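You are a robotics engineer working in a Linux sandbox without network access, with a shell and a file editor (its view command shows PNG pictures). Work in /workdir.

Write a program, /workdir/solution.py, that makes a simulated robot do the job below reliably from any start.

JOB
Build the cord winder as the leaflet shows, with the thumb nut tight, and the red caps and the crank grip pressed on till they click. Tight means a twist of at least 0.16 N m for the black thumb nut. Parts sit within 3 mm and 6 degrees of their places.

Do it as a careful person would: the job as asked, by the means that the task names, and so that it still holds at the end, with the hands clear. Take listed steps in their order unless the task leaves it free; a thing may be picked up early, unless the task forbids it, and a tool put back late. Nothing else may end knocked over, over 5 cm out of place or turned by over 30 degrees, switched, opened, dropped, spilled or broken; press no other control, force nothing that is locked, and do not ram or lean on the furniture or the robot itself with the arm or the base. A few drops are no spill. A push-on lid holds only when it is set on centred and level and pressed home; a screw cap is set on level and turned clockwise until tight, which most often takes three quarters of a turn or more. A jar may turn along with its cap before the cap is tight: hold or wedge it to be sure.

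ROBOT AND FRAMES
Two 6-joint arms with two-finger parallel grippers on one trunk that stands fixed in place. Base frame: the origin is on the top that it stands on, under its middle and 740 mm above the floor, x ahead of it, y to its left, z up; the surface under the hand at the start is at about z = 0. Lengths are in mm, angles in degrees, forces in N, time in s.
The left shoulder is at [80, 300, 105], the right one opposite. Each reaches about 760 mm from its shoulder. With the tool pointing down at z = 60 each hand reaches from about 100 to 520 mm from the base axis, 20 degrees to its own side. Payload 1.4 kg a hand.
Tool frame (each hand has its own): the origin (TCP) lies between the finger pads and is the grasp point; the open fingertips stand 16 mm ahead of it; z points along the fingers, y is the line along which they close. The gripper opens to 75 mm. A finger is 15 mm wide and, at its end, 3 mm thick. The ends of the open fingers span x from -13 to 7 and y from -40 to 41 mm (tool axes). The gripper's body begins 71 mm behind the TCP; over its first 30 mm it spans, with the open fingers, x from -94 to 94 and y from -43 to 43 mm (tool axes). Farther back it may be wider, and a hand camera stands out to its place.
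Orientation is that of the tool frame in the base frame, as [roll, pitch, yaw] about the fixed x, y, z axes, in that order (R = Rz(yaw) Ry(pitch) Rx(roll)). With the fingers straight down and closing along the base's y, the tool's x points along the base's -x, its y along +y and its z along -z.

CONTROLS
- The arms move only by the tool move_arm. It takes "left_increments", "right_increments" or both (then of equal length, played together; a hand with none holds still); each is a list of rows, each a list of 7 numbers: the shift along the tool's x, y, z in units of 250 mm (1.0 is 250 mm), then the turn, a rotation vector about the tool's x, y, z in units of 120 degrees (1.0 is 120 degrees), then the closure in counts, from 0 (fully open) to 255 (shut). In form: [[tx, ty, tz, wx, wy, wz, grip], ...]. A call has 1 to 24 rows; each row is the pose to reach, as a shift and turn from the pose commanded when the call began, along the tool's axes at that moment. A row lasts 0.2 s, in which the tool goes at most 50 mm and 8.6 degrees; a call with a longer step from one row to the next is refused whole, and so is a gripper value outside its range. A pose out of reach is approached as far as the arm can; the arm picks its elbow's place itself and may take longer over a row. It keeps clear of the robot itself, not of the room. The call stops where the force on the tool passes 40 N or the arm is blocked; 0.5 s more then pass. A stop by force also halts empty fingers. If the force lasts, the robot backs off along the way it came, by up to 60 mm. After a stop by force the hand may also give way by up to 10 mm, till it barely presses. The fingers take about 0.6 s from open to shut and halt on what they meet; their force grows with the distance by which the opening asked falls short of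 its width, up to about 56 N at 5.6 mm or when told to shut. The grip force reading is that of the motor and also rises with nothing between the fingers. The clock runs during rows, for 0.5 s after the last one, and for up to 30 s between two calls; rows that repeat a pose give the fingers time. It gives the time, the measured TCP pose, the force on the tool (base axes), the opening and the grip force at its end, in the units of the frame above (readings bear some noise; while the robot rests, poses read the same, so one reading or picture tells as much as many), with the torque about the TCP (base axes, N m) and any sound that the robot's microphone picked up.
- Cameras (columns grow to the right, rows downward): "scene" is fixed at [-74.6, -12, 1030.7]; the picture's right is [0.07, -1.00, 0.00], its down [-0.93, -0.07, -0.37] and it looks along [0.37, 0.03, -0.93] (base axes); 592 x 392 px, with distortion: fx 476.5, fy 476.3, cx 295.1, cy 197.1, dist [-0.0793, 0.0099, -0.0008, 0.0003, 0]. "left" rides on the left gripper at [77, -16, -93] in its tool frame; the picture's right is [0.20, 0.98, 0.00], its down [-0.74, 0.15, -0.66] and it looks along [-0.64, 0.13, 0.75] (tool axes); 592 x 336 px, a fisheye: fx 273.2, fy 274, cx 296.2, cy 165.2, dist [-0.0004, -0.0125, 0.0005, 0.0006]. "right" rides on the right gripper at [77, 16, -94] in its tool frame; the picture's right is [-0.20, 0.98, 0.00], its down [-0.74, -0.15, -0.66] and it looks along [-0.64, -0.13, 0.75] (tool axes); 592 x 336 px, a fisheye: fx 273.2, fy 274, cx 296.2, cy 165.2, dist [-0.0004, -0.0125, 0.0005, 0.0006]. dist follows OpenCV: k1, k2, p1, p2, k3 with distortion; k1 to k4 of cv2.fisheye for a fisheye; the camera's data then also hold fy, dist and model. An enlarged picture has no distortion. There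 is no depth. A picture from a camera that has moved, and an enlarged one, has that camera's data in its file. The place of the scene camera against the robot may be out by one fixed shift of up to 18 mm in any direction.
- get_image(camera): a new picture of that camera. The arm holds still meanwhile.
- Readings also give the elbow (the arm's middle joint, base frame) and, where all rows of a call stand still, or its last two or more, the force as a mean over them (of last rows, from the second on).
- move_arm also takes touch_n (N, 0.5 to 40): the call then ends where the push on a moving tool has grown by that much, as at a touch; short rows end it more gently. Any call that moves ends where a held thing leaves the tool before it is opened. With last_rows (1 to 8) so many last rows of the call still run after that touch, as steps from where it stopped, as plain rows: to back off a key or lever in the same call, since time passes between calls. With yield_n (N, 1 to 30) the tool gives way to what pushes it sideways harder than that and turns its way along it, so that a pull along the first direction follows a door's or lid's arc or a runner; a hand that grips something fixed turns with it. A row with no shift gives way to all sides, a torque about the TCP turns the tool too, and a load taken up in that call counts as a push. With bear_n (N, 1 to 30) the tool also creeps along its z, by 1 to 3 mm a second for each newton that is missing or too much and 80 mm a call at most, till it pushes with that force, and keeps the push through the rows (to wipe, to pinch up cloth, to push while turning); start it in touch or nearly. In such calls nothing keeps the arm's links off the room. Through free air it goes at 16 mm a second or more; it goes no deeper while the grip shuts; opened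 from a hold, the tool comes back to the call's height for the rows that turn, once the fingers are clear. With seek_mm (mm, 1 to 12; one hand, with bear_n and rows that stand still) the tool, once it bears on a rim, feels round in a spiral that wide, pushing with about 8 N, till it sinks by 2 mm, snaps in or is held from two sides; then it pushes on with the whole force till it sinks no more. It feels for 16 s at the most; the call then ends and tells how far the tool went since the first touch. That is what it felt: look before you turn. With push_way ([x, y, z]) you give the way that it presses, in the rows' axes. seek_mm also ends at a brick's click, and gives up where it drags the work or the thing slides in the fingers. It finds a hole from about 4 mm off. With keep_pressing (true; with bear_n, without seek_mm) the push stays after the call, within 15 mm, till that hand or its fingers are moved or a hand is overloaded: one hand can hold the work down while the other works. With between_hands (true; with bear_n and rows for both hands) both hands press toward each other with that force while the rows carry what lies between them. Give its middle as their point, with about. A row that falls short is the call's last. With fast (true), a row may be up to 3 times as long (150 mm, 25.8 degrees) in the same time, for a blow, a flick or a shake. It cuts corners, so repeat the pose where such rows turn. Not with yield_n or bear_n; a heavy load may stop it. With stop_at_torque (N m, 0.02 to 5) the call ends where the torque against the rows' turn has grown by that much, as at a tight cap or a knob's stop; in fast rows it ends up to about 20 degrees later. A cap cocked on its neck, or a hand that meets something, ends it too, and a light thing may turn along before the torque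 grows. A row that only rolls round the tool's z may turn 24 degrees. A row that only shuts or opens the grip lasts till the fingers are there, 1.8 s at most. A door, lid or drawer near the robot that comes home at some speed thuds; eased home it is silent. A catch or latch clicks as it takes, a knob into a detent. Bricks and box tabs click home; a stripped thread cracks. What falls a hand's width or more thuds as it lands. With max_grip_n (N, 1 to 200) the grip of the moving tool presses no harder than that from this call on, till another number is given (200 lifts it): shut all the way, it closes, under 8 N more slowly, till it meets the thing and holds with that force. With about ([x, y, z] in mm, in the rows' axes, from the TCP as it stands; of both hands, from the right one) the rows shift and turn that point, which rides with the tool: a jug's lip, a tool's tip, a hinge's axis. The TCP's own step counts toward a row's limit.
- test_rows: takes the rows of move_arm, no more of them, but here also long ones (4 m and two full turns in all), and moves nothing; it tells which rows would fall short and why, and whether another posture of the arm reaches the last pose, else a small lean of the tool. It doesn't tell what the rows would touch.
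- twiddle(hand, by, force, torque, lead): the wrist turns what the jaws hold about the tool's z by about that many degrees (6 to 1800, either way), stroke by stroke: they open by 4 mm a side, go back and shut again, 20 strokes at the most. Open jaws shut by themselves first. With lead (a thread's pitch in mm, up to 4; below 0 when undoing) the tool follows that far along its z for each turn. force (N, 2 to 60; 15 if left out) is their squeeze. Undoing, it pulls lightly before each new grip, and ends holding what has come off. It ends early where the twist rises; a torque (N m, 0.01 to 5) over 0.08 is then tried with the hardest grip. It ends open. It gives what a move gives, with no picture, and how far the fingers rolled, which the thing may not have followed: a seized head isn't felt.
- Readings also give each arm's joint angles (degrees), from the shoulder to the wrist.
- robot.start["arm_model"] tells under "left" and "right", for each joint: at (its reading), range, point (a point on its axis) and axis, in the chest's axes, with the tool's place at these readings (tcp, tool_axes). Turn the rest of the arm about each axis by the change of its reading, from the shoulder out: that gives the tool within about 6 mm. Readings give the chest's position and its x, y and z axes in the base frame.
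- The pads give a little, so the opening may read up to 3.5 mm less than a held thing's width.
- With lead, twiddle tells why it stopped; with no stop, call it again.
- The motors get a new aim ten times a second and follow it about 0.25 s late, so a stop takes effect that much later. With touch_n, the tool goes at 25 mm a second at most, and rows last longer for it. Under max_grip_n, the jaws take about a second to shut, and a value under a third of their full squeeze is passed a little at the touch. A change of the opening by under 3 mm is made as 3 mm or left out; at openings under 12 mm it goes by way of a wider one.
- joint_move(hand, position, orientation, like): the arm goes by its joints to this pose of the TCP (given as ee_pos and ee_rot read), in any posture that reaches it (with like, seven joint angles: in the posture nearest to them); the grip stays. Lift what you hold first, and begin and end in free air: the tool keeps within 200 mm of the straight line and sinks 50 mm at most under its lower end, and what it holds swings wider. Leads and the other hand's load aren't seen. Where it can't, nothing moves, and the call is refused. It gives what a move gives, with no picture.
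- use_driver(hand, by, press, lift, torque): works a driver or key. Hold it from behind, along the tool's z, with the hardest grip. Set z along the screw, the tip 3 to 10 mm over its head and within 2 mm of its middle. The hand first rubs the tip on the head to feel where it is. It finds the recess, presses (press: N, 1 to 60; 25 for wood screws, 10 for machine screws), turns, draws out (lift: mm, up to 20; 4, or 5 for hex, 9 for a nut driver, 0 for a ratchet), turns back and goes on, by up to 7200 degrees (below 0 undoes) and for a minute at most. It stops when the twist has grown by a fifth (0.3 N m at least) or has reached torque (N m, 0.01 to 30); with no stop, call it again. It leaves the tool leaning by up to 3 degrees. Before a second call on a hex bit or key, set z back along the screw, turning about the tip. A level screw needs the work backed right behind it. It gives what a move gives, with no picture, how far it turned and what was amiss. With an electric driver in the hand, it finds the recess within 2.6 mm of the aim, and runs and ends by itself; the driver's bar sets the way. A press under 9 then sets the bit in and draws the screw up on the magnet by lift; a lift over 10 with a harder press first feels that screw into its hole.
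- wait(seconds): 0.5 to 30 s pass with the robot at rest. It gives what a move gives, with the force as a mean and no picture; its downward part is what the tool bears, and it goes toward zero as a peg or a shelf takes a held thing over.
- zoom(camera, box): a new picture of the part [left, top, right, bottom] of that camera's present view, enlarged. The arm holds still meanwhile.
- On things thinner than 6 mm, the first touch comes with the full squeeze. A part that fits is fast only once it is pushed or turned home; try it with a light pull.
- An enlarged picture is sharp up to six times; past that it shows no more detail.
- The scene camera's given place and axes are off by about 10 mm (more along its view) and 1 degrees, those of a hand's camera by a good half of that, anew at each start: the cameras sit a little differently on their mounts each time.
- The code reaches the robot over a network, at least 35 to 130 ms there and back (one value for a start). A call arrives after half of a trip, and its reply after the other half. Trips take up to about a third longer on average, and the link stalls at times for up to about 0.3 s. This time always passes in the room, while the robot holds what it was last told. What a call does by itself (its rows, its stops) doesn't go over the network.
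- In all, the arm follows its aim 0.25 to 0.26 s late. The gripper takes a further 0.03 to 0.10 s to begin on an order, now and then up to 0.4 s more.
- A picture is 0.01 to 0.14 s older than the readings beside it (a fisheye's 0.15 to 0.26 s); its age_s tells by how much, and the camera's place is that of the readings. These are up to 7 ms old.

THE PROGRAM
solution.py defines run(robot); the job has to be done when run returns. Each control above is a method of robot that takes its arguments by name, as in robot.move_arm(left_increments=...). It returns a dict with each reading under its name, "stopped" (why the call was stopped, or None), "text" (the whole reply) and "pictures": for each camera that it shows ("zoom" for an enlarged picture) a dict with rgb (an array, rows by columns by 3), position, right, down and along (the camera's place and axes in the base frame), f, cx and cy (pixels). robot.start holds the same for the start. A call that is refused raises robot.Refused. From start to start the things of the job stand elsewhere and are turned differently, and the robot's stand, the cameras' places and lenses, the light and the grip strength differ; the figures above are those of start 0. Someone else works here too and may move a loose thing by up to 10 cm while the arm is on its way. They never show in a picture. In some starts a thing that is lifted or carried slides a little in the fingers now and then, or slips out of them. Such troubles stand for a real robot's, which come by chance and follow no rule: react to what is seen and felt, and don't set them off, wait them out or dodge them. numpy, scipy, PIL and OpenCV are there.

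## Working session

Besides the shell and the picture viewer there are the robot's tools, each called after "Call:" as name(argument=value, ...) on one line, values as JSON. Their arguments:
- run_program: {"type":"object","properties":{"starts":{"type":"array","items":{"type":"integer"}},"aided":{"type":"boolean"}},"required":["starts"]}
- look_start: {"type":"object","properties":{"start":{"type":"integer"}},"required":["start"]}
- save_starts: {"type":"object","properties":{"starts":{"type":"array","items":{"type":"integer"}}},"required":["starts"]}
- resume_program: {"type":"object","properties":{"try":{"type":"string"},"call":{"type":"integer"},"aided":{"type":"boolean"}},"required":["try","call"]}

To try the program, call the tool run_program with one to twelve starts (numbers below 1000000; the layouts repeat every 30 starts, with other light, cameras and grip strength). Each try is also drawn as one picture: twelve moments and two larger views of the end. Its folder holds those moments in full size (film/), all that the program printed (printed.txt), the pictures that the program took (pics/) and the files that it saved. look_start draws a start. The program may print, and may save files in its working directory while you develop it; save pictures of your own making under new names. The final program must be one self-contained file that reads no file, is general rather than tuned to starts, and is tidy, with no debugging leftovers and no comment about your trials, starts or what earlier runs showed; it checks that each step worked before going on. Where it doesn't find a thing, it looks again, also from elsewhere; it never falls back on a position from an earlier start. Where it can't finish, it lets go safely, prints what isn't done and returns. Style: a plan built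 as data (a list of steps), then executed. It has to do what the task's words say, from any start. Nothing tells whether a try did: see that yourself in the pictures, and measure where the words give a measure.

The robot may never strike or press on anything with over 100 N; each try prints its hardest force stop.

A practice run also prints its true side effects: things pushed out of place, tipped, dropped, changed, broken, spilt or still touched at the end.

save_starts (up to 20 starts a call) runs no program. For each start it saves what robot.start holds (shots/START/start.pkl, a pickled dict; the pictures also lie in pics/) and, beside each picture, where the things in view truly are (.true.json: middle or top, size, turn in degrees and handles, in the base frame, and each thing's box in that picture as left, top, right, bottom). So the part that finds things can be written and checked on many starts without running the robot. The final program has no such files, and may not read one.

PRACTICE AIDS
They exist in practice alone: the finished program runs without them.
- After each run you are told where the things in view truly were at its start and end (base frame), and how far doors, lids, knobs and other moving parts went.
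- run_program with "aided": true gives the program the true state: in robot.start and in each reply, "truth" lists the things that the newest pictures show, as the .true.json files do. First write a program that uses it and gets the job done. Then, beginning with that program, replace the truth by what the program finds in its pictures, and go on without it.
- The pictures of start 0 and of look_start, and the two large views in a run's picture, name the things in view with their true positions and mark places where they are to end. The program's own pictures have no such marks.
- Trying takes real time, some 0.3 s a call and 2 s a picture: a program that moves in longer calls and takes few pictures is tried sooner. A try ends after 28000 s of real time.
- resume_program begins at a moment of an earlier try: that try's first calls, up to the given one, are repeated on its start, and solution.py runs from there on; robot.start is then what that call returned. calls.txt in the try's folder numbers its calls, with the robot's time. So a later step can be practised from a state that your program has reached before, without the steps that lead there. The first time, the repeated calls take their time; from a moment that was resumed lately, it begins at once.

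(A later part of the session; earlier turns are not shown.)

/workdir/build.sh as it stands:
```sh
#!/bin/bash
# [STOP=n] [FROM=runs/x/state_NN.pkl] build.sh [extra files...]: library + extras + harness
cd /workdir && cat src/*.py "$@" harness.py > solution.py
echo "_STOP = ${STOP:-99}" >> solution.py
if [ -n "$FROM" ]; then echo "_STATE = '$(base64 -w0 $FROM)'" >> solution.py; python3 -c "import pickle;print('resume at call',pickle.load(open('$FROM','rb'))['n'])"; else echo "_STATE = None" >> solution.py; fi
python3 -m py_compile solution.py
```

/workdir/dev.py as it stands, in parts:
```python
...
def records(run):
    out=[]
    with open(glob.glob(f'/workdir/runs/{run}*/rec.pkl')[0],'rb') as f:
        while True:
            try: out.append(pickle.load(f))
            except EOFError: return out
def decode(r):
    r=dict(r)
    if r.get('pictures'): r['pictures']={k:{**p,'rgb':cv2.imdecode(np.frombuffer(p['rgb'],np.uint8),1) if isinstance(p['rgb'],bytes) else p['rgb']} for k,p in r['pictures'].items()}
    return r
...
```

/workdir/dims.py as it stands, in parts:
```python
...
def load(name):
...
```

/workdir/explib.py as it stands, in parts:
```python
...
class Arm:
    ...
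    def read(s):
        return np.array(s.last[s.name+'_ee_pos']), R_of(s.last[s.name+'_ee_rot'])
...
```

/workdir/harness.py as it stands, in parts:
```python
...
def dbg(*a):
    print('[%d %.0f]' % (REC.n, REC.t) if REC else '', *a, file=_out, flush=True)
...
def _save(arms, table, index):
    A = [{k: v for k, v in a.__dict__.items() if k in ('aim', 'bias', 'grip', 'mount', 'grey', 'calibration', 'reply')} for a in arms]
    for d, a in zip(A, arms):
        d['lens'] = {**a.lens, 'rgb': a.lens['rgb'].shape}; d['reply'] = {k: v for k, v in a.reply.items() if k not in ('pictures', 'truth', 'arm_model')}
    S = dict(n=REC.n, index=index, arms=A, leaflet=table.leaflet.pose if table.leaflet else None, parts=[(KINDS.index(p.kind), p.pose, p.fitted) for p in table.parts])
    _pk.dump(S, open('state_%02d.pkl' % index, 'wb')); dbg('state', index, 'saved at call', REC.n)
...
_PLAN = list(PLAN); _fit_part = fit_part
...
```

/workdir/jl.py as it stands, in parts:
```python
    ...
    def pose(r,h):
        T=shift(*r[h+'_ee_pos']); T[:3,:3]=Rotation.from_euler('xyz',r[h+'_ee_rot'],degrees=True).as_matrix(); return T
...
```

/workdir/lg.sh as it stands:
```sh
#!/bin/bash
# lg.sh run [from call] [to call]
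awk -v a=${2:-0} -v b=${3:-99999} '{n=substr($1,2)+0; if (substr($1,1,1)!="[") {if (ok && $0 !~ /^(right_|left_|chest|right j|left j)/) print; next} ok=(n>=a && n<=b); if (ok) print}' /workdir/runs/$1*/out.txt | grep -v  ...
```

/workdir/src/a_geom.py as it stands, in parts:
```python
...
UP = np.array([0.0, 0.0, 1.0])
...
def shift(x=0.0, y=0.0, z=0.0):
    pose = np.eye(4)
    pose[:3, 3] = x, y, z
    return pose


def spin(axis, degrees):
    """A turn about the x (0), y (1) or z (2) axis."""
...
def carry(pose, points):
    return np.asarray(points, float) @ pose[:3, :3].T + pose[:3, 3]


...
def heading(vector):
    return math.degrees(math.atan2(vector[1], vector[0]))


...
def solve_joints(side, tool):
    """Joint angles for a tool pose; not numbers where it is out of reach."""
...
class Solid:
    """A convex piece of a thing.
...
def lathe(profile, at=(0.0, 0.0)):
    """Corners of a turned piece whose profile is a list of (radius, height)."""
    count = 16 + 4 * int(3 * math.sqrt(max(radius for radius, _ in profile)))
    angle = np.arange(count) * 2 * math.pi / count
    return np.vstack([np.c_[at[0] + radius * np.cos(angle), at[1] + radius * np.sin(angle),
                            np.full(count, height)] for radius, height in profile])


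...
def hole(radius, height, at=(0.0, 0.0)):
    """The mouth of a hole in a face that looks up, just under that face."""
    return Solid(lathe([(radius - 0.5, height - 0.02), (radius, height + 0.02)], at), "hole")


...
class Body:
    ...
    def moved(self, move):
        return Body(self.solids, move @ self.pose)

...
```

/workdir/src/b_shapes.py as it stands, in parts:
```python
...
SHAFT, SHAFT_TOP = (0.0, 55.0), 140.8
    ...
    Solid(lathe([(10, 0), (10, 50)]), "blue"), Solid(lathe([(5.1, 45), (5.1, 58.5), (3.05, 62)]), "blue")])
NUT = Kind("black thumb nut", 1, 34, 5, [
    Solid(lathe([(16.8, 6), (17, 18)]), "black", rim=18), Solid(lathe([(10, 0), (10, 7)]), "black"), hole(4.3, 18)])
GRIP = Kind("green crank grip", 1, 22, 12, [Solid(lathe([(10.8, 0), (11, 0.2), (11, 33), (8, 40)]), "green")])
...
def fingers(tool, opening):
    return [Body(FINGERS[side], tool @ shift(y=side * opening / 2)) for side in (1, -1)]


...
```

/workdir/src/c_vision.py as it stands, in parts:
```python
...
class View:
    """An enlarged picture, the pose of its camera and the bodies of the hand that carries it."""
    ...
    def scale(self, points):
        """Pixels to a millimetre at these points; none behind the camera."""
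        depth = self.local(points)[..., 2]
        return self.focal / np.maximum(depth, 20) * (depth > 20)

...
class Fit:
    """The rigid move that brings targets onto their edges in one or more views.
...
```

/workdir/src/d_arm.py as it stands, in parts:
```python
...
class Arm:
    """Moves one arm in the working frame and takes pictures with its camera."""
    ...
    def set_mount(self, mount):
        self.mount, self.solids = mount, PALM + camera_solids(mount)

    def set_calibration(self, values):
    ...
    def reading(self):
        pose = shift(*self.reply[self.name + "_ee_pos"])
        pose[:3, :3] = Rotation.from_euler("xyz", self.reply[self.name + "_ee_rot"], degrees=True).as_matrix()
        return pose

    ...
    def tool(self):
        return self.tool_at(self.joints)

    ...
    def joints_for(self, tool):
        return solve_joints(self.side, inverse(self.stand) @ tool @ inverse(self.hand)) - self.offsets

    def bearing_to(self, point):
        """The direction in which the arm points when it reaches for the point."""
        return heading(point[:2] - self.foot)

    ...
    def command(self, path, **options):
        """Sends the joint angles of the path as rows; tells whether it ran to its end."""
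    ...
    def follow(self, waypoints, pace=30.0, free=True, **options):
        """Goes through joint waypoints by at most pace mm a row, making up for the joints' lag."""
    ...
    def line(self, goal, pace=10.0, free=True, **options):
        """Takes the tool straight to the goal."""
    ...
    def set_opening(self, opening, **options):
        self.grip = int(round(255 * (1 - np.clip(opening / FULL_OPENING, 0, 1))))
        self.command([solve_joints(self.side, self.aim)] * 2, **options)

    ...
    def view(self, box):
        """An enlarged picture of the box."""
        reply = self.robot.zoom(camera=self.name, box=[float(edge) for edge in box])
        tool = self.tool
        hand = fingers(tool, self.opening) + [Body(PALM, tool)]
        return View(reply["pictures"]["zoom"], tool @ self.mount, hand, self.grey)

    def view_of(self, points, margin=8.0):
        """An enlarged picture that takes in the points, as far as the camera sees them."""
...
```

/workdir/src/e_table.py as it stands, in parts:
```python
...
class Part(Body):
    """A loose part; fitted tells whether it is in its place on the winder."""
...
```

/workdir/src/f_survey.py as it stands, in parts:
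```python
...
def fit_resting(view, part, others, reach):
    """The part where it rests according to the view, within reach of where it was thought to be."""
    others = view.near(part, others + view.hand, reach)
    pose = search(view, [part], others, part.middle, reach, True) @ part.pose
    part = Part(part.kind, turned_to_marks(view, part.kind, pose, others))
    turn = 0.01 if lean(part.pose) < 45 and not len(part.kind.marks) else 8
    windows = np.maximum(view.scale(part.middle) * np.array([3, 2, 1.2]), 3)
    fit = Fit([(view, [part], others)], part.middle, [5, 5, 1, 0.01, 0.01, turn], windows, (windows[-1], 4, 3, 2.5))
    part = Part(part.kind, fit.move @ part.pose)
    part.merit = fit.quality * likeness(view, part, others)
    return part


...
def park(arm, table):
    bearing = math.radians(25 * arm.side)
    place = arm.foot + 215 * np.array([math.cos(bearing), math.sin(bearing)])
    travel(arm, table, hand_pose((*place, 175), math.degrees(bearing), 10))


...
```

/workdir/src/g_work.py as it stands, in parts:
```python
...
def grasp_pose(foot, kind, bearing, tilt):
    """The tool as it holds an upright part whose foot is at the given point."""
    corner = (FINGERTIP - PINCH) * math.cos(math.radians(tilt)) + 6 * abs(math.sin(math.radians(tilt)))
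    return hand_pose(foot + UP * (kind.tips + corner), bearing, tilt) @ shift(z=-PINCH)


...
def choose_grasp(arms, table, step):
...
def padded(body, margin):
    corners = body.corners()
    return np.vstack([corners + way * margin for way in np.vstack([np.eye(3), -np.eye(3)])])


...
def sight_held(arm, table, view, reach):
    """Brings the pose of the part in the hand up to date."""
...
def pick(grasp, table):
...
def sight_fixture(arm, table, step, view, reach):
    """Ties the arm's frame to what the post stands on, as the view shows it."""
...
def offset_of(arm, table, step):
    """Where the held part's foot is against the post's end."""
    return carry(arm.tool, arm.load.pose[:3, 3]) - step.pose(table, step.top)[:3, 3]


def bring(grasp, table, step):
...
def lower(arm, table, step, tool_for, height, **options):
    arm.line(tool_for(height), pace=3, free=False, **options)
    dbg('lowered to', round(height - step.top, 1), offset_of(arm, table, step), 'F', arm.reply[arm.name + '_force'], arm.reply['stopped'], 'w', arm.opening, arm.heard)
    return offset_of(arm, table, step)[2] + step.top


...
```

View /workdir/tmp/a.png

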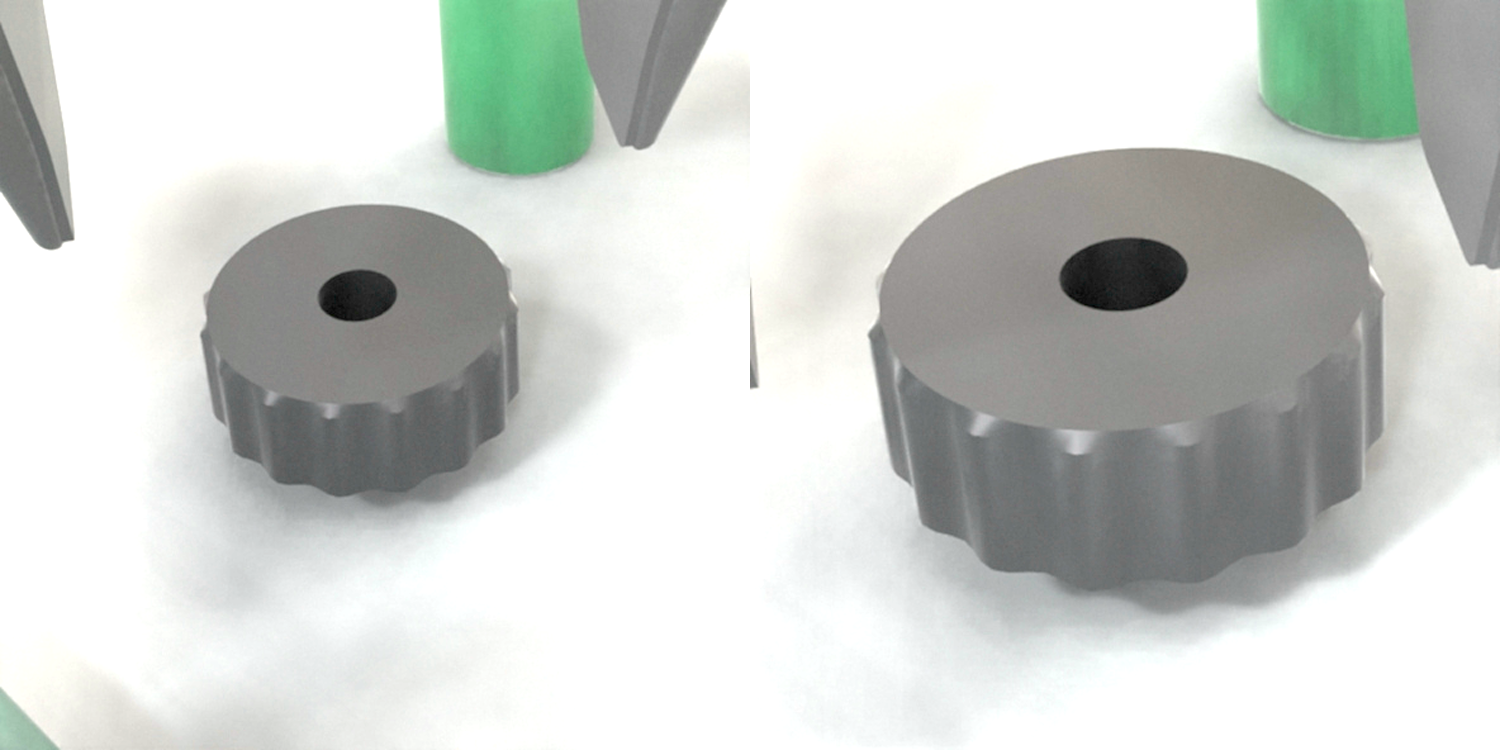

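```bash
cd /workdir && cat > t7.py <<'E'
exec(open('dev.py').read())
R=records('015'); S=pickle.load(open('runs/014_start0/state_14.pkl','rb'))
class F: pass
f=F(); d=S['arms'][1]
f.start={**d['reply'],'pictures':{'right':{**d['lens'],'rgb':np.full(d['lens']['rgb'],128,np.uint8)}}}
a=Arm(f,'right'); a.set_mount(d['mount']); a.set_calibration(d['calibration']); a.grey=d['grey']
V=[]
for n in (4,6):
    a.reply=R[n-1][2]; tool=a.tool
    V.append(View(decode(R[n][2])['pictures']['zoom'],tool@a.mount,fingers(tool,a.opening),a.grey))
for rt in (16.2,16.4,16.5,16.6,16.8):
  for rh in (4.2,4.3,4.5):
    sol=[Solid(lathe([(rt-2,16),(rt,18)]),'black',rim=18),hole(rh,18)]
    out=[]
    for v in V:
        b=Body(sol,shift(118,-53,0)); 
        F_=Fit([(v,[b],[])],np.array([118,-53,18.]),[5,5,0.3,.5,.5,.01],(),(25,18,12,8,5,4,3,2.5,2))
        o=F_.outlines[0]
        out+=[F_.matched[o.solid==0].mean(),F_.matched[o.solid==1].mean(),*carry(F_.move,(118,-53,18))]
    print(rt,rh,np.array(out))
E
python3 t7.py
```

```text
16.2 4.2 [  0.67   1.   115.69 -55.34  20.73   0.75   1.   115.07 -56.15  21.38]
16.2 4.3 [  0.64   1.   115.84 -55.16  20.53   0.75   1.   115.11 -56.09  21.34]
16.2 4.5 [  0.54   0.33 116.52 -53.95  19.41   0.74   0.   115.08 -56.12  21.37]
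16.4 4.2 [  0.81   1.   116.03 -54.95  20.31   0.74   0.71 115.91 -55.21  20.54]
16.4 4.3 [  0.81   1.   116.08 -54.9   20.26   0.75   1.   115.9  -55.22  20.54]
16.4 4.5 [  0.78   0.1  116.08 -54.86  20.22   0.75   0.   115.91 -55.21  20.53]
16.5 4.2 [  0.83   0.97 116.43 -54.51  19.82   0.75   0.52 116.34 -54.73  20.1 ]
16.5 4.3 [  0.82   1.   116.45 -54.49  19.8    0.75   1.   116.32 -54.75  20.11]
16.5 4.5 [  0.82   0.26 116.46 -54.46  19.77   0.76   0.17 116.35 -54.72  20.09]
16.6 4.2 [  0.85   0.69 116.82 -54.06  19.33   0.73   0.34 116.75 -54.28  19.69]
16.6 4.3 [  0.84   1.   116.83 -54.06  19.33   0.74   1.   116.73 -54.3   19.7 ]
16.6 4.5 [  0.83   0.54 116.87 -53.99  19.26   0.74   0.49 116.75 -54.28  19.68]
16.8 4.2 [  0.85   0.16 117.66 -53.12  18.3    0.74   0.   117.59 -53.35  18.84]
16.8 4.3 [  0.85   1.   117.64 -53.15  18.33   0.74   0.74 117.58 -53.36  18.85]
16.8 4.5 [  0.85   0.93 117.69 -53.1   18.27   0.74   1.   117.61 -53.32  18.81]
```

```bash
cd /workdir && python3 - <<'E'
import re
s=open('src/b_shapes.py').read()
s=s.replace('''Solid(lathe([(16.8, 6), (17, 18)]), "black", rim=18),''','''Solid(lathe([(16.9, 6), (16.9, 16.5), (16.6, 18)]), "black", rim=18),''')
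open('src/b_shapes.py','w').write(s)
s=open('src/f_survey.py').read()
old=s[s.index("    windows = np.maximum(view.scale(part.middle) * np.array([3, 2, 1.2]), 3)"):s.index("    part = Part(part.kind, fit.move @ part.pose)")]
new='''    windows = np.maximum(view.scale(part.middle) * np.array([3, 2, 1.2, 1.2, 0.9, 0.7, 0.7]), [3, 3, 3, 3, 4, 3, 2.5])
    fit = Fit([(view, [part], others)], part.middle, [5, 5, 1, 0.01, 0.01, turn], windows[:3], windows[3:])
'''
s=s.replace(old,new)
open('src/f_survey.py','w').write(s)
E
STOP=99 FROM=runs/012_start0/state_00.pkl ./build.sh x3.py
```

```text
resume at call 58
```

Call:
resume_program(try="012_start0", call=58)

```text
start 0: the program ran to its end; ended at 161 s after 67 calls; force stops 0; side effects: wind nut is still touched; picture: runs/016_start0/film.png
truly, at the start (base frame, mm): orange disc middle [220.0, 218.0, 16.0], turned -95.0 degrees; yellow disc middle [274.0, -310.0, 14.0], turned -92.0 degrees; white ring middle [504.0, 40.0, 5.0], turned -77.0 degrees; white ring middle [461.0, -28.0, 5.0], turned -55.0 degrees; blue peg middle [336.0, 276.0, 31.0], turned -78.0 degrees; blue peg middle [398.0, 213.0, 31.0], turned -121.0 degrees; blue peg middle [463.0, 133.0, 31.0], turned -80.0 degrees; blue peg middle [529.0, 298.0, 31.0], turned -121.0 degrees; blue peg middle [468.0, 241.0, 31.0], turned -53.0 degrees; blue peg middle [410.0, 148.0, 31.0], turned -58.0 degrees; grey roller middle [446.0, -265.0, 15.0], turned -83.0 degrees; grey roller middle [469.0, -324.0, 15.0], turned -93.0 degrees; black thumb nut middle [450.0, -116.0, 9.0], turned -111.0 degrees; green crank grip middle [506.0, -93.0, 20.0], turned -108.0 degrees; red cap middle [415.0, -338.0, 8.0], turned -60.0 degrees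; red cap middle [530.0, -189.0, 8.0], turned -108.0 degrees
truly, at the end (base frame, mm): orange disc middle [220.0, 218.0, 16.0], turned -95.0 degrees; yellow disc middle [274.0, -310.0, 14.0], turned -92.0 degrees; white ring middle [504.0, 40.0, 5.0], turned -77.0 degrees; white ring middle [461.0, -28.0, 5.0], turned -55.0 degrees; blue peg middle [336.0, 276.0, 31.0], turned -78.0 degrees; blue peg middle [398.0, 213.0, 31.0], turned -121.0 degrees; blue peg middle [463.0, 133.0, 31.0], turned -80.0 degrees; blue peg middle [529.0, 298.0, 31.0], turned -121.0 degrees; blue peg middle [468.0, 241.0, 31.0], turned -53.0 degrees; blue peg middle [410.0, 148.0, 31.0], turned -58.0 degrees; grey roller middle [446.0, -265.0, 15.0], turned -83.0 degrees; grey roller middle [469.0, -324.0, 15.0], turned -93.0 degrees; black thumb nut middle [333.0, -5.0, 142.0], turned 101.0 degrees; green crank grip middle [506.0, -93.0, 20.0], turned -108.0 degrees; red cap middle [415.0, -338.0, 8.0], turned -60.0 degrees; red cap middle [530.0, -189.0, 8.0], turned -108.0 degrees
```

```bash
cd /workdir && ./lg.sh 016; python3 show.py 016 70 130 300
```

```text
[58 0] STEP black thumb nut right [116.52 -56.15] tilt 20 bearings 5 47
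[62 64] sight black thumb nut [117.71 -54.98   1.54] [1.19 1.17 1.64] merit 0.57 q 0.61
[64 66] sight black thumb nut [118.69 -56.42   1.7 ] [ 0.98 -1.44  1.7 ] merit 0.59 q 0.65
[67 69] grasp error [ 0.25 -2.47 -0.49]
[68 70] closed 33.7 56.5 [ 2.63 -1.94 -0.27]
[70 71] held q 0.69 change [-1.49  0.04 -0.17] [-0.49 -1.19 -0.04] at [ 4.67  0.11 20.81] lean 0.6
[72 76] fixture q 0.86 n 182 [-2.52  2.    2.39] [-0.46  0.03  0.21]
[73 76] held q 0.73 change [-0.21 -0.02  0.19] [-0.01 -0.1  -0.11] at [ 4.45  0.09 21.01] lean 0.4
[73 76] fixture q 0.50 n 96 [-0.09  0.26 -0.15] [0.   0.05 0.  ]
[73 76] offset [ 3.57 -6.01 19.9 ]
[74 78] moved [ 0.46 -1.96  1.43]
[75 78] held q 0.74 change [ 0.1  -0.01 -0.07] [ 0.    0.08 -0.03] at [ 4.56  0.08 20.94] lean 0.5
[75 78] fixture q 0.46 n 67 [ 0.26 -1.35  0.32] [-0.01  0.08  0.  ]
[75 78] offset [ 0.23 -0.73  1.14]
[76 79] moved [-0.43 -1.26  2.99]
[77 79] held q 0.74 change [ 0.07  0.05 -0.18] [ 0.01 -0.02  0.01] at [ 4.63  0.13 20.75] lean 0.3
[77 79] fixture q 0.10 n 73 [-0.17 -0.26 -0.11] [-0.   -0.01 -0.  ]
[77 79] offset [-0.3  -1.12  3.25]
[78 80] moved [-0.09 -0.47  3.15]
[79 80] held q 0.73 change [-0.04 -0.05  0.16] [-0.02  0.04 -0.06] at [ 4.59  0.08 20.91] lean 0.2
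[79 80] fixture q 0.14 n 76 [ 0.32 -0.68 -0.49] [-0.   -0.02 -0.  ]
[79 80] offset [-0.37  0.29  3.5 ]
[80 81] lowered to -2.0 [ 0.64 -0.83 -4.48] F [3.3, 2.6, 1.9] None w 33.7 
[81 82] lowered to -6.0 [ 0.32  0.25 -6.75] F [5.1, 3.9, 3.2] None w 33.7 
[82 84] lowered to -10.0 [ 0.72  0.01 -6.95] F [5.2, 4.4, 4.8] None w 33.7 
[83 84] state 20 saved at call 83
[84 86] stroke 0 0 [ 0.88  0.97 -7.43] F [-1.2, -2.7, -1.5] T [0.06, 0.18, 0.07] None  w 33.7
[85 89] stroke 0 1 [ 1.77  0.56 -7.43] F [-2.3, -3.7, -0.6] T [0.04, -0.06, 0.04] None  w 33.7
[89 95] fixture q 0.61 n 282 [ 1.39 -0.55 -0.57] [ 0.32 -0.02 -0.3 ]
[89 95]  nut z 133.37 q 0.61 [  0.17  53.48 134.86] 0.527818577117154
[91 99] stroke 1 0 [ 1.1   1.57 -5.4 ] F [2.1, 1.6, 4.9] T [-0.25, -0.03, 0.1] None  w 33.5
[92 102] stroke 1 1 [ 1.8   0.75 -5.63] F [-3.8, -3.0, -0.1] T [0.05, -0.13, 0.08] None  w 33.3
[96 108] fixture q 0.64 n 258 [-0.3  -0.62  1.09] [-0.21  0.13  0.16]
[96 108]  nut z 135.17 q 0.69 [ -0.07  55.68 132.47] 0.41535286067891003
[98 112] stroke 2 0 [-0.52  1.76 -6.33] F [0.0, -0.5, 0.7] T [-0.04, -0.09, 0.05] None  w 33.2
[99 115] stroke 2 1 [ 0.01  1.56 -6.85] F [-2.5, -2.3, -0.4] T [-0.35, 0.15, 0.07] None  w 33.2
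[103 121] fixture q 0.59 n 268 [-0.11  0.09 -0.6 ] [ 0.12 -0.03 -0.01]
[103 121]  nut z 133.95 q 0.61 [  0.2   53.68 133.64] 0.41294082145817185
[105 125] stroke 3 0 [-0.77  1.64 -6.1 ] F [0.5, 0.1, 3.6] T [0.02, 0.05, 0.07] None  w 33.7
[106 128] stroke 3 1 [-0.2   1.78 -6.62] F [-2.4, -3.3, 1.0] T [0.04, -0.02, 0.09] None  w 33.7
[110 134] fixture q 0.62 n 265 [ 0.19 -0.1   0.4 ] [-0.02 -0.02  0.01]
[110 134]  nut z 134.18 q 0.66 [ -0.03  52.99 133.34] 0.6922321222727742
[112 138] stroke 4 0 [-0.79  1.16 -6.39] F [0.1, 1.8, 1.2] T [-0.17, 0.05, 0.11] None  w 33.5
[113 141] stroke 4 1 [ 0.36  1.01 -6.61] F [-0.2, -0.6, 1.4] T [-0.16, 0.08, 0.05] None  w 33.3
[117 147] fixture q 0.63 n 269 [-0.19  0.21 -1.21] [ 0.22 -0.07 -0.08]
[117 147]  nut z 134.19 q 0.66 [ -0.02  55.29 132.65] 0.030376138045880016
[119 151] stroke 5 0 [-0.48  1.51 -4.79] F [1.6, -0.6, 4.0] T [0.03, -0.04, 0.06] None  w 33.0
[120 154] stroke 5 1 [ 0.77  0.88 -5.12] F [-5.0, -5.1, -0.3] T [-0.11, -0.22, 0.07] None  w 33.0
[124 160] fixture q 0.62 n 259 [ 0.16 -0.32  0.91] [-0.1   0.08  0.06]
[124 160]  nut z 135.68 q 0.40 [ -0.07  54.04 133.95] 2.516086225323253
[125 161] real time 86.24130296707153
```

View /workdir/tmp/a.png

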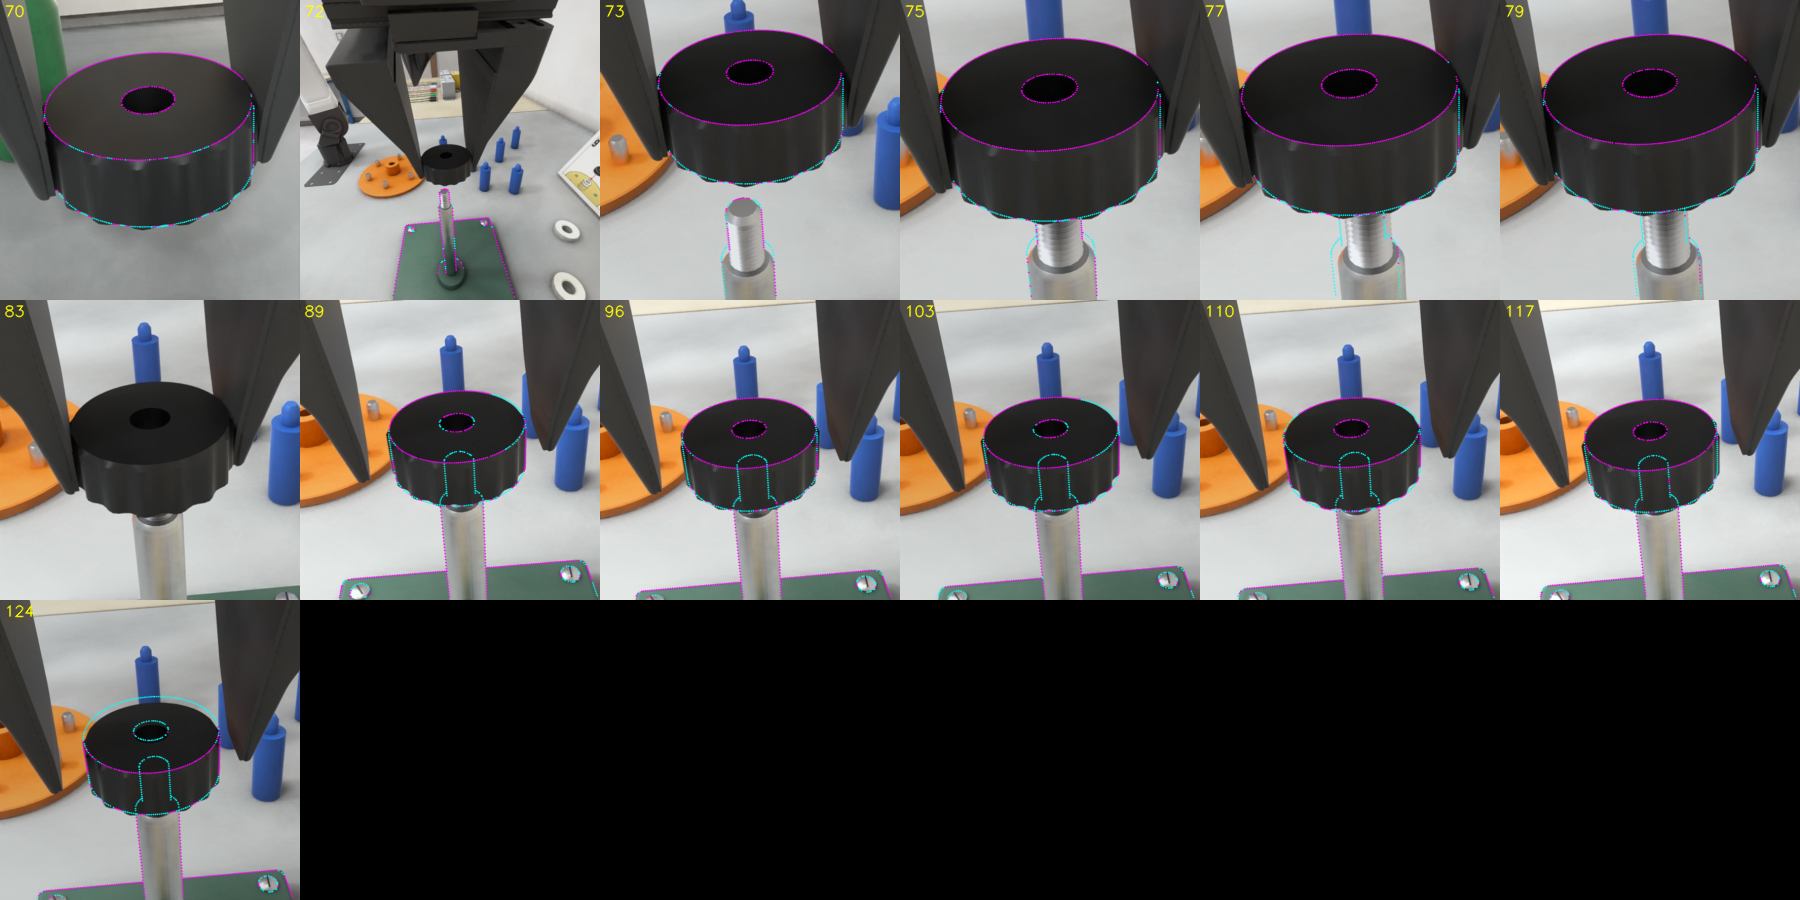

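```bash
cd /workdir && sed -i 's/(16.9, 6), (16.9, 16.5), (16.6, 18)/(17, 6), (17, 16.5), (16.7, 18)/; s/NUT = Kind("black thumb nut", 1, 34, 5/NUT = Kind("black thumb nut", 1, 35, 5/' src/b_shapes.py && cat > x3.py <<'E'

def experiment(arms, table):
    step = _PLAN[14]
    grasp = choose_grasp(arms, table, step); arm = grasp.arm
    for other in arms:
        if other is not arm: park(other, table)
    pick(grasp, table)
    own = arm.bearing_to(np.array(SHAFT))
    grasp.place_bearing = own + 50
    tool_for = bring(grasp, table, step)
    for h in (step.top - 2, step.top - 6, step.top - 10):
        z = lower(arm, table, step, tool_for, h)
        if z > h + 4: break
    def say(*a): dbg(*a, 'z %.1f' % arm.tool[2, 3], 'b %.1f' % heading(-arm.tool[:2, 0]), 'F', arm.reply[arm.name + '_force'], 'T', arm.reply[arm.name + '_torque'], arm.reply['stopped'], arm.heard, 'w', arm.opening, arm.reply[arm.name + '_grip_force'])
    def at(z, b): return arm.joints_for(grasp_pose(np.r_[SHAFT, z], NUT, own + b, 20))
    arm.load = None
    z = 134
    for stroke in range(30):
        arm.set_opening(NUT.width + 10)
        now = heading(-arm.tool[:2, 0]) - own
        arm.follow([at(z, b) for b in np.linspace(now, 63, int(abs(63 - now) / 7.5) + 2)[1:]], 45)
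        if stroke % 4 == 0:
            part = Part(NUT, shift(*SHAFT, z))
            view = arm.view_of(padded(part, 20)); table.parts.append(part); part.fitted = True
            sight_fixture(arm, table, step, view, 1.2); table.parts.remove(part)
        arm.set_opening(0, max_grip_n=12)
        done = arm.follow([at(z - 2, b) for b in np.linspace(63, -63, 18)[1:]], 45, free=False, stop_at_torque=0.15)
        say('stroke', stroke)
        z = max(z - 1.25 * 126 / 360, 126.7)
        if not done: break
    for k in range(2):
        arm.reply = arm.robot.wait(seconds=0.5); say('wait')
    arm.set_opening(NUT.width + 10); say('open')
    now = heading(-arm.tool[:2, 0]) - own
    arm.follow([at(z, b) for b in np.linspace(now, 40, int(abs(40 - now) / 7.5) + 2)[1:]], 45)
    arm.view_of(padded(Part(NUT, shift(*SHAFT, z)), 10))
    _save(arms, table, 21)
    arm.set_opening(0, max_grip_n=200); say('closed')
    for k in range(1, 45):
        arm.command([at(z, 40 - k * (0.5 if k < 20 else 2) + (0 if k < 20 else 28.5))] * 3); say('k', k, arm.reply.get(arm.name + '_mean force'))
        if arm.heard or arm.reply['stopped']: break
    arm.set_opening(NUT.width + 10)
    arm.line(shift(z=30) @ arm.tool)
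E
STOP=99 FROM=runs/012_start0/state_00.pkl ./build.sh x3.py
```

```text
resume at call 58
```

Call:
resume_program(try="012_start0", call=58)

```text
start 0: the program ran to its end; ended at 363 s after 154 calls; force stops 0; side effects: none; picture: runs/017_start0/film.png
truly, at the start (base frame, mm): orange disc middle [220.0, 218.0, 16.0], turned -95.0 degrees; yellow disc middle [274.0, -310.0, 14.0], turned -92.0 degrees; white ring middle [504.0, 40.0, 5.0], turned -77.0 degrees; white ring middle [461.0, -28.0, 5.0], turned -55.0 degrees; blue peg middle [336.0, 276.0, 31.0], turned -78.0 degrees; blue peg middle [398.0, 213.0, 31.0], turned -121.0 degrees; blue peg middle [463.0, 133.0, 31.0], turned -80.0 degrees; blue peg middle [529.0, 298.0, 31.0], turned -121.0 degrees; blue peg middle [468.0, 241.0, 31.0], turned -53.0 degrees; blue peg middle [410.0, 148.0, 31.0], turned -58.0 degrees; grey roller middle [446.0, -265.0, 15.0], turned -83.0 degrees; grey roller middle [469.0, -324.0, 15.0], turned -93.0 degrees; black thumb nut middle [450.0, -116.0, 9.0], turned -111.0 degrees; green crank grip middle [506.0, -93.0, 20.0], turned -108.0 degrees; red cap middle [415.0, -338.0, 8.0], turned -60.0 degrees; red cap middle [530.0, -189.0, 8.0], turned -108.0 degrees
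truly, at the end (base frame, mm): orange disc middle [220.0, 218.0, 16.0], turned -95.0 degrees; yellow disc middle [274.0, -310.0, 14.0], turned -92.0 degrees; white ring middle [504.0, 40.0, 5.0], turned -77.0 degrees; white ring middle [461.0, -28.0, 5.0], turned -55.0 degrees; blue peg middle [336.0, 276.0, 31.0], turned -78.0 degrees; blue peg middle [398.0, 213.0, 31.0], turned -121.0 degrees; blue peg middle [463.0, 133.0, 31.0], turned -80.0 degrees; blue peg middle [529.0, 298.0, 31.0], turned -121.0 degrees; blue peg middle [468.0, 241.0, 31.0], turned -53.0 degrees; blue peg middle [410.0, 148.0, 31.0], turned -58.0 degrees; grey roller middle [446.0, -265.0, 15.0], turned -83.0 degrees; grey roller middle [469.0, -324.0, 15.0], turned -93.0 degrees; black thumb nut middle [333.0, -5.0, 136.0], turned -19.0 degrees; green crank grip middle [506.0, -93.0, 20.0], turned -108.0 degrees; red cap middle [415.0, -338.0, 8.0], turned -60.0 degrees; red cap middle [530.0, -189.0, 8.0], turned -108.0 degrees
```

```bash
cd /workdir && ./lg.sh 017 79
```

```text
[79 80] moved [-0.93 -1.63  2.25]
[80 80] held q 0.69 change [ 0.05  0.04 -0.14] [ 0.01 -0.03  0.02] at [ 1.93  0.05 23.22] lean 0.4
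[80 80] fixture q 0.54 n 73 [ 0.35 -0.97  0.59] [-0.01  0.07  0.  ]
[80 80] offset [-1.32 -0.76  1.78]
[81 81] lowered to -2.0 [ 0.17 -0.72 -1.39] F [2.3, 2.0, 2.4] None w 33.8 
[82 82] lowered to -6.0 [-0.3   0.47 -7.79] F [1.7, 1.1, 0.3] None w 33.7 
[83 84] lowered to -10.0 [ 0.17  0.06 -7.96] F [4.7, 3.3, 4.5] None w 33.7 
[86 86] fixture q 0.74 n 481 [ 0.92 -1.51 -1.34] [ 0.15 -0.19 -0.25]
[88 93] stroke 0 z 158.7 b -15.8 F [-2.2, -2.9, -0.6] T [0.05, -0.07, 0.1] None  w 33.7 14.8
[92 105] stroke 1 z 156.5 b -15.8 F [-2.2, -3.4, -0.3] T [0.03, 0.1, 0.05] None  w 33.7 11.3
[96 118] stroke 2 z 153.2 b -16.1 F [-2.5, -5.1, 0.3] T [0.17, 0.03, 0.04] None  w 34.0 8.2
[100 130] stroke 3 z 154.9 b -15.6 F [-2.7, -3.9, 0.2] T [0.16, -0.08, 0.01] None  w 34.3 8.0
[103 135] fixture q 0.74 n 492 [-0.01  0.17 -0.23] [-0.04  0.07  0.01]
[105 143] stroke 4 z 154.8 b -15.8 F [-0.3, -1.4, 1.5] T [0.29, -0.05, 0.03] None  w 34.2 15.0
[109 155] stroke 5 z 152.9 b -15.6 F [-1.2, -4.3, 0.5] T [0.16, 0.12, 0.08] None  w 33.8 13.8
[113 168] stroke 6 z 152.3 b -16.0 F [-2.5, -2.0, 0.2] T [0.12, 0.0, 0.03] None  w 33.5 15.8
[117 181] stroke 7 z 153.7 b -16.1 F [-1.5, -5.0, 0.4] T [0.21, 0.08, 0.07] None  w 33.7 14.0
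[120 186] fixture q 0.72 n 495 [-0.24 -0.05  0.13] [ 0.08 -0.03 -0.08]
[122 194] stroke 8 z 152.5 b -15.9 F [-3.9, -6.7, -0.5] T [0.12, -0.03, 0.1] None  w 34.3 8.4
[126 207] stroke 9 z 151.7 b -16.0 F [-3.0, -4.0, 0.1] T [0.22, -0.19, 0.07] None  w 34.2 14.5
[130 220] stroke 10 z 149.8 b -15.7 F [-2.4, -3.8, 0.1] T [0.06, 0.0, 0.06] None  w 34.2 11.0
[134 233] stroke 11 z 150.8 b -15.9 F [-2.9, -4.2, -0.6] T [0.19, -0.11, 0.07] None  w 33.5 15.3
[137 238] fixture q 0.74 n 496 [ 0.44  0.04 -0.04] [-0.04 -0.02  0.07]
[139 247] stroke 12 z 150.5 b -15.9 F [-1.8, -3.2, -0.2] T [0.1, -0.1, 0.01] None  w 33.7 14.6
[143 258] stroke 13 z 150.5 b -15.7 F [-0.5, -0.5, -1.0] T [0.08, 0.12, 0.05] None  w 34.3 8.6
[147 270] stroke 14 z 149.0 b -16.0 F [-5.5, -6.5, 1.0] T [0.26, -0.14, -0.01] None  w 34.3 11.3
[151 283] stroke 15 z 149.4 b -15.7 F [-5.8, -6.1, 0.5] T [0.28, -0.11, 0.06] None  w 34.0 15.5
[154 288] fixture q 0.71 n 505 [-0.07  0.42  0.58] [ 0.01  0.04 -0.02]
[156 296] stroke 16 z 148.4 b -15.3 F [-2.6, -3.8, 1.0] T [0.2, -0.04, 0.11] None  w 33.5 15.4
[160 304] stroke 17 z 148.9 b 100.3 F [-2.9, -2.7, -2.4] T [0.06, 0.09, -0.19] stopped in row 3 (right hand): the torque grew by the amount asked; the commanded pose is now the measured one  w 33.5 13
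[161 305] wait z 148.9 b 100.3 F [-1.3, -1.5, -1.2] T [-0.03, 0.08, -0.13] None  w 33.5 13.6
[162 306] wait z 148.9 b 100.3 F [-1.9, -2.3, -1.2] T [-0.03, 0.04, -0.11] None  w 33.5 12.9
[163 307] open z 149.0 b 100.4 F [-0.6, -1.6, -1.4] T [0.02, -0.03, -0.05] None  w 44.5 0.0
[165 308] state 21 saved at call 165
[166 310] closed z 145.3 b 87.8 F [-0.1, -1.4, 0.2] T [0.02, 0.05, -0.01] None  w 33.7 56.3
[167 311] k 1 [-1.38, -1.32, 0.23] z 145.3 b 87.7 F [-0.3, -1.0, 0.7] T [0.04, -0.09, 0.06] None  w 33.7 56.0
[168 312] k 2 [1.95, 1.53, 0.43] z 145.4 b 87.6 F [0.9, 0.4, -0.2] T [0.1, -0.05, 0.19] None  w 33.7 56.0
[169 314] k 3 [-2.2, -2.59, 0.25] z 145.3 b 87.4 F [-1.3, -0.9, -0.1] T [0.03, -0.11, 0.13] None  w 33.7 55.7
[170 315] k 4 [0.24, -0.95, 0.23] z 145.4 b 87.2 F [1.3, -0.1, -0.1] T [0.11, -0.05, 0.2] None  w 33.7 56.0
[171 316] k 5 [-1.03, -1.66, 0.02] z 145.4 b 86.9 F [-1.1, -1.3, -0.4] T [0.08, -0.15, 0.21] None  w 33.7 56.1
[172 317] k 6 [2.68, 1.33, 0.49] z 145.5 b 86.4 F [2.9, 1.1, 0.1] T [0.12, -0.06, 0.24] None  w 33.7 55.6
[173 318] k 7 [-0.45, -0.74, 0.17] z 145.4 b 85.7 F [-1.4, -1.6, -0.4] T [-0.03, 0.14, 0.21] None  w 33.7 55.1
[174 319] k 8 [2.78, 1.38, 0.2] z 145.4 b 85.2 F [2.1, 1.1, 0.6] T [0.06, 0.06, 0.23] None  w 33.7 56.5
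[175 320] k 9 [-2.2, -3.07, -0.16] z 145.4 b 84.9 F [-1.9, -1.8, -0.1] T [0.09, -0.1, 0.26] None  w 33.7 55.9
[176 322] k 10 [0.77, -0.44, 0.51] z 145.4 b 84.2 F [0.3, -0.1, 0.2] T [0.13, -0.02, 0.26] None  w 33.7 55.9
[177 323] k 11 [0.85, -0.12, -0.11] z 145.4 b 84.0 F [0.6, -0.7, -0.2] T [0.0, -0.05, 0.28] None  w 33.7 55.9
[178 324] k 12 [2.27, 0.91, 0.12] z 145.5 b 83.2 F [0.9, 0.7, -0.6] T [0.2, -0.1, 0.27] None  w 33.7 55.9
[179 325] k 13 [3.41, 2.26, 1.59] z 145.6 b 82.9 F [2.1, 1.6, 1.1] T [-0.01, -0.09, 0.28] None  w 33.7 55.7
[180 326] k 14 [2.85, 0.85, 0.63] z 145.5 b 82.5 F [2.8, 0.8, 0.5] T [0.0, 0.21, 0.28] None  w 33.7 55.7
[181 327] k 15 [1.13, 0.15, -0.12] z 145.5 b 81.9 F [0.7, 1.0, -0.4] T [0.04, 0.11, 0.26] None  w 33.7 56.5
[182 328] k 16 [2.27, 0.61, 0.97] z 145.5 b 81.6 F [1.8, 0.5, 0.1] T [0.07, -0.02, 0.27] None  w 33.7 56.3
[183 330] k 17 [-0.29, -1.74, -0.03] z 145.5 b 80.9 F [1.6, -0.1, 0.6] T [0.11, 0.01, 0.27] None  w 33.7 55.6
[184 331] k 18 [3.41, 1.55, 0.76] z 145.6 b 80.6 F [2.1, 1.4, 0.7] T [0.02, -0.03, 0.32] None  w 33.7 56.0
[185 332] k 19 [3.13, 1.99, 1.46] z 145.6 b 80.0 F [2.1, 2.0, 1.7] T [0.04, -0.15, 0.33] None  w 33.7 55.5
[186 333] k 20 [4.33, 3.06, 1.74] z 145.5 b 77.9 F [3.6, 2.7, 0.7] T [-0.09, 0.03, 0.28] None  w 33.7 56.0
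[187 334] k 21 [2.46, 1.11, 1.59] z 145.5 b 76.0 F [3.4, 1.6, 0.0] T [0.12, -0.06, 0.34] None  w 33.8 55.5
[188 335] k 22 [5.2, 3.07, 2.8] z 145.4 b 73.9 F [3.0, 1.7, 2.3] T [-0.09, 0.1, 0.34] None  w 33.8 56.2
[189 336] k 23 [3.77, 2.34, 1.83] z 145.5 b 72.3 F [2.4, 2.4, 1.5] T [-0.05, 0.11, 0.38] None  w 33.8 56.1
[190 338] k 24 [2.41, 0.41, 1.08] z 145.5 b 72.0 F [1.4, 0.2, 1.3] T [0.08, 0.04, 0.62] None  w 33.7 55.4
[191 339] k 25 [3.68, 1.27, 0.61] z 145.5 b 70.6 F [2.9, 1.3, 1.3] T [0.04, 0.03, 0.72] None  w 33.7 55.5
[192 340] k 26 [3.06, 1.02, 1.1] z 145.6 b 68.6 F [2.8, 1.3, 1.7] T [0.04, -0.03, 0.68] None  w 33.7 55.9
[193 341] k 27 [2.48, -0.09, 1.64] z 145.6 b 66.1 F [2.4, -0.5, 1.7] T [0.04, 0.16, 0.63] None  w 33.7 55.3
[194 342] k 28 [1.67, -0.12, 0.93] z 145.8 b 63.9 F [2.0, 0.0, 1.4] T [0.02, 0.14, 0.59] None  w 33.5 55.1
[195 343] k 29 [1.51, -0.48, 0.1] z 145.8 b 61.9 F [1.3, -0.7, 0.3] T [0.07, 0.23, 0.57] None  w 33.3 54.1
[196 345] k 30 [1.54, 0.81, -0.01] z 145.9 b 58.8 F [1.0, 0.1, -0.1] T [0.02, 0.0, 0.39] None  w 33.2 53.3
[197 346] k 31 [2.88, 0.75, 1.27] z 145.9 b 57.9 F [3.1, 1.9, 1.1] T [0.0, 0.12, 0.61] None  w 33.2 53.2
[198 347] k 32 [4.1, 0.88, 1.88] z 145.9 b 56.8 F [5.2, 1.6, 1.9] T [-0.04, 0.32, 0.76] None  w 33.2 52.4
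[199 348] k 33 [1.77, -1.55, 0.1] z 145.6 b 55.9 F [2.5, -0.9, -0.3] T [0.1, 0.3, 0.87] None  w 33.2 52.1
[200 349] k 34 [0.69, -2.22, 0.37] z 145.7 b 54.7 F [1.4, -1.4, -0.8] T [0.02, 0.23, 1.03] None  w 33.2 51.6
[201 350] k 35 [2.25, -0.91, 0.0] z 145.8 b 53.6 F [2.8, -1.3, 0.2] T [0.13, 0.19, 1.17] None  w 33.2 52.9
[202 351] k 36 [3.08, -0.47, 0.16] z 145.8 b 50.7 F [2.1, 0.1, 0.2] T [0.06, 0.32, 1.06] None  w 33.3 53.9
[203 353] k 37 [3.27, 0.7, -0.01] z 145.8 b 48.4 F [3.0, 0.9, 0.1] T [0.0, 0.16, 0.95] None  w 33.5 55.5
[204 354] k 38 [0.35, -2.68, -0.09] z 145.9 b 45.8 F [-0.3, -2.5, 0.4] T [0.05, 0.01, 0.88] None  w 33.7 55.4
[205 355] k 39 [0.36, -2.36, -0.21] z 145.9 b 43.3 F [-0.1, -0.9, 0.1] T [0.0, 0.0, 0.83] None  w 33.7 55.8
[206 356] k 40 [3.31, 1.1, 1.28] z 146.0 b 40.8 F [2.3, 0.6, 1.0] T [0.03, 0.05, 0.72] None  w 33.7 56.1
[207 357] k 41 [-0.46, -2.48, 0.32] z 146.0 b 38.3 F [1.0, -0.7, 0.3] T [-0.05, 0.18, 0.65] None  w 33.7 56.2
[208 358] k 42 [-1.82, -4.5, 0.01] z 146.0 b 35.9 F [-1.4, -3.9, 0.9] T [0.12, 0.11, 0.64] None  w 33.7 55.7
[209 360] k 43 [-1.44, -3.31, 0.16] z 146.0 b 33.6 F [-1.2, -2.8, 0.4] T [0.17, 0.12, 0.58] None  w 33.5 54.7
[210 361] k 44 [-1.12, -3.3, 0.31] z 146.1 b 31.3 F [-1.7, -4.3, 0.8] T [0.17, 0.05, 0.55] None  w 33.3 53.4
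[212 363] real time 243.70675325393677
```

```bash
cd /workdir && cat > x4.py <<'E'

def capture(arms, table, step, depth, sizes):
    grasp = choose_grasp(arms, table, step); arm = grasp.arm
    for other in arms:
        if other is not arm: park(other, table)
    pick(grasp, table)
    tool_for = bring(grasp, table, step)
    def look():
        end = step.pose(table, step.top)[:3, 3]
        view = arm.view_of(np.vstack([padded(arm.load.moved(arm.tool), 5), end - 45 * UP]))
        sight_held(arm, table, view, 1.6); sight_fixture(arm, table, step, view, 1.2)
    B = spin(2, grasp.place_bearing)[:3, :3]
    off = lambda: offset_of(arm, table, step) @ B
    for size in sizes:
        for way in ((1, 0, 0), (0, 1, 0), (-1, 0, 0), (0, -1, 0)):
            d = shift(*(B @ way * size))
            arm.line(d @ tool_for(step.top + 12), pace=6); look()
            for _ in range(2): arm.line(d @ tool_for(step.top + 4), pace=4)
            look(); before = off()
            arm.line(d @ tool_for(step.top - depth - 3), pace=3, free=False)
            after = off(); F = np.array(arm.reply[arm.name + '_force']) @ B
            dbg('TRIAL', step.name, 'before', before, 'after', after, 'F', F, 'IN' if after[2] < -depth + 3 else 'BLOCKED')
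            if after[2] > -depth + 3:
                arm.view_of(padded(arm.load.moved(arm.tool), 12))
                t = REC.t
                arm.line(arm.tool, free=False)
                way = -arm.tool[2, :3]
                arm.command([solve_joints(arm.side, arm.aim)] * 2, bear_n=6, seek_mm=4, push_way=way.tolist())
                dbg('TRIAL seek', off(), REC.t - t, arm.reply['stopped'], [l for l in arm.reply['text'].split('\n') if not l.startswith(('left_', 'right_', 'chest', 't:', 'left j', 'right j'))])
                arm.aim = arm.reading()
            arm.line(shift(z=step.top + 10 - (off()[2] + step.top)) @ arm.tool, pace=5)
    return arm, tool_for

def experiment(arms, table):
    for a in arms: a.aim = a.reading(); a.bias = np.zeros(6)
    capture(arms, table, _PLAN[6], 10, (1.5, 2.5, 3.5))
E
STOP=99 FROM=runs/014_start0/state_06.pkl ./build.sh x4.py
```

```text
resume at call 228
```

Call:
resume_program(try="014_start0", call=228)

```text
start 0: the program ran to its end; ended at 458 s after 116 calls; force stops 0; side effects: wind peg0 is still touched; picture: runs/018_start0/film.png
truly, at the start (base frame, mm): orange disc middle [220.0, 218.0, 16.0], turned -95.0 degrees; yellow disc middle [274.0, -310.0, 14.0], turned -92.0 degrees; white ring middle [504.0, 40.0, 5.0], turned -77.0 degrees; white ring middle [461.0, -28.0, 5.0], turned -55.0 degrees; blue peg middle [336.0, 276.0, 31.0], turned -78.0 degrees; blue peg middle [398.0, 213.0, 31.0], turned -121.0 degrees; blue peg middle [463.0, 133.0, 31.0], turned -80.0 degrees; blue peg middle [529.0, 298.0, 31.0], turned -121.0 degrees; blue peg middle [468.0, 241.0, 31.0], turned -53.0 degrees; blue peg middle [410.0, 148.0, 31.0], turned -58.0 degrees; grey roller middle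 [446.0, -265.0, 15.0], turned -83.0 degrees; grey roller middle [469.0, -324.0, 15.0], turned -93.0 degrees; black thumb nut middle [450.0, -116.0, 9.0], turned -111.0 degrees; green crank grip middle [506.0, -93.0, 20.0], turned -108.0 degrees; red cap middle [415.0, -338.0, 8.0], turned -60.0 degrees; red cap middle [530.0, -189.0, 8.0], turned -108.0 degrees
truly, at the end (base frame, mm): orange disc middle [333.0, -5.0, 46.0], turned -89.0 degrees; yellow disc middle [274.0, -310.0, 14.0], turned -92.0 degrees; white ring middle [504.0, 40.0, 5.0], turned -77.0 degrees; blue peg middle [327.0, 44.0, 95.0], turned -117.0 degrees; blue peg middle [398.0, 213.0, 31.0], turned -121.0 degrees; blue peg middle [463.0, 133.0, 31.0], turned -80.0 degrees; blue peg middle [529.0, 298.0, 31.0], turned -121.0 degrees; blue peg middle [468.0, 241.0, 31.0], turned -53.0 degrees; blue peg middle [410.0, 148.0, 31.0], turned -58.0 degrees; grey roller middle [354.0, -145.0, 61.0], turned -60.0 degrees; grey roller middle [312.0, -145.0, 61.0], turned -77.0 degrees; black thumb nut middle [450.0, -116.0, 9.0], turned -111.0 degrees; green crank grip middle [506.0, -93.0, 20.0], turned -108.0 degrees; red cap middle [354.0, -145.0, 85.0], turned -25.0 degrees; red cap middle [312.0, -145.0, 85.0], turned -89.0 degrees; leaflet middle [663.0, -41.0, 133.0], turned -91.0 degrees
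```

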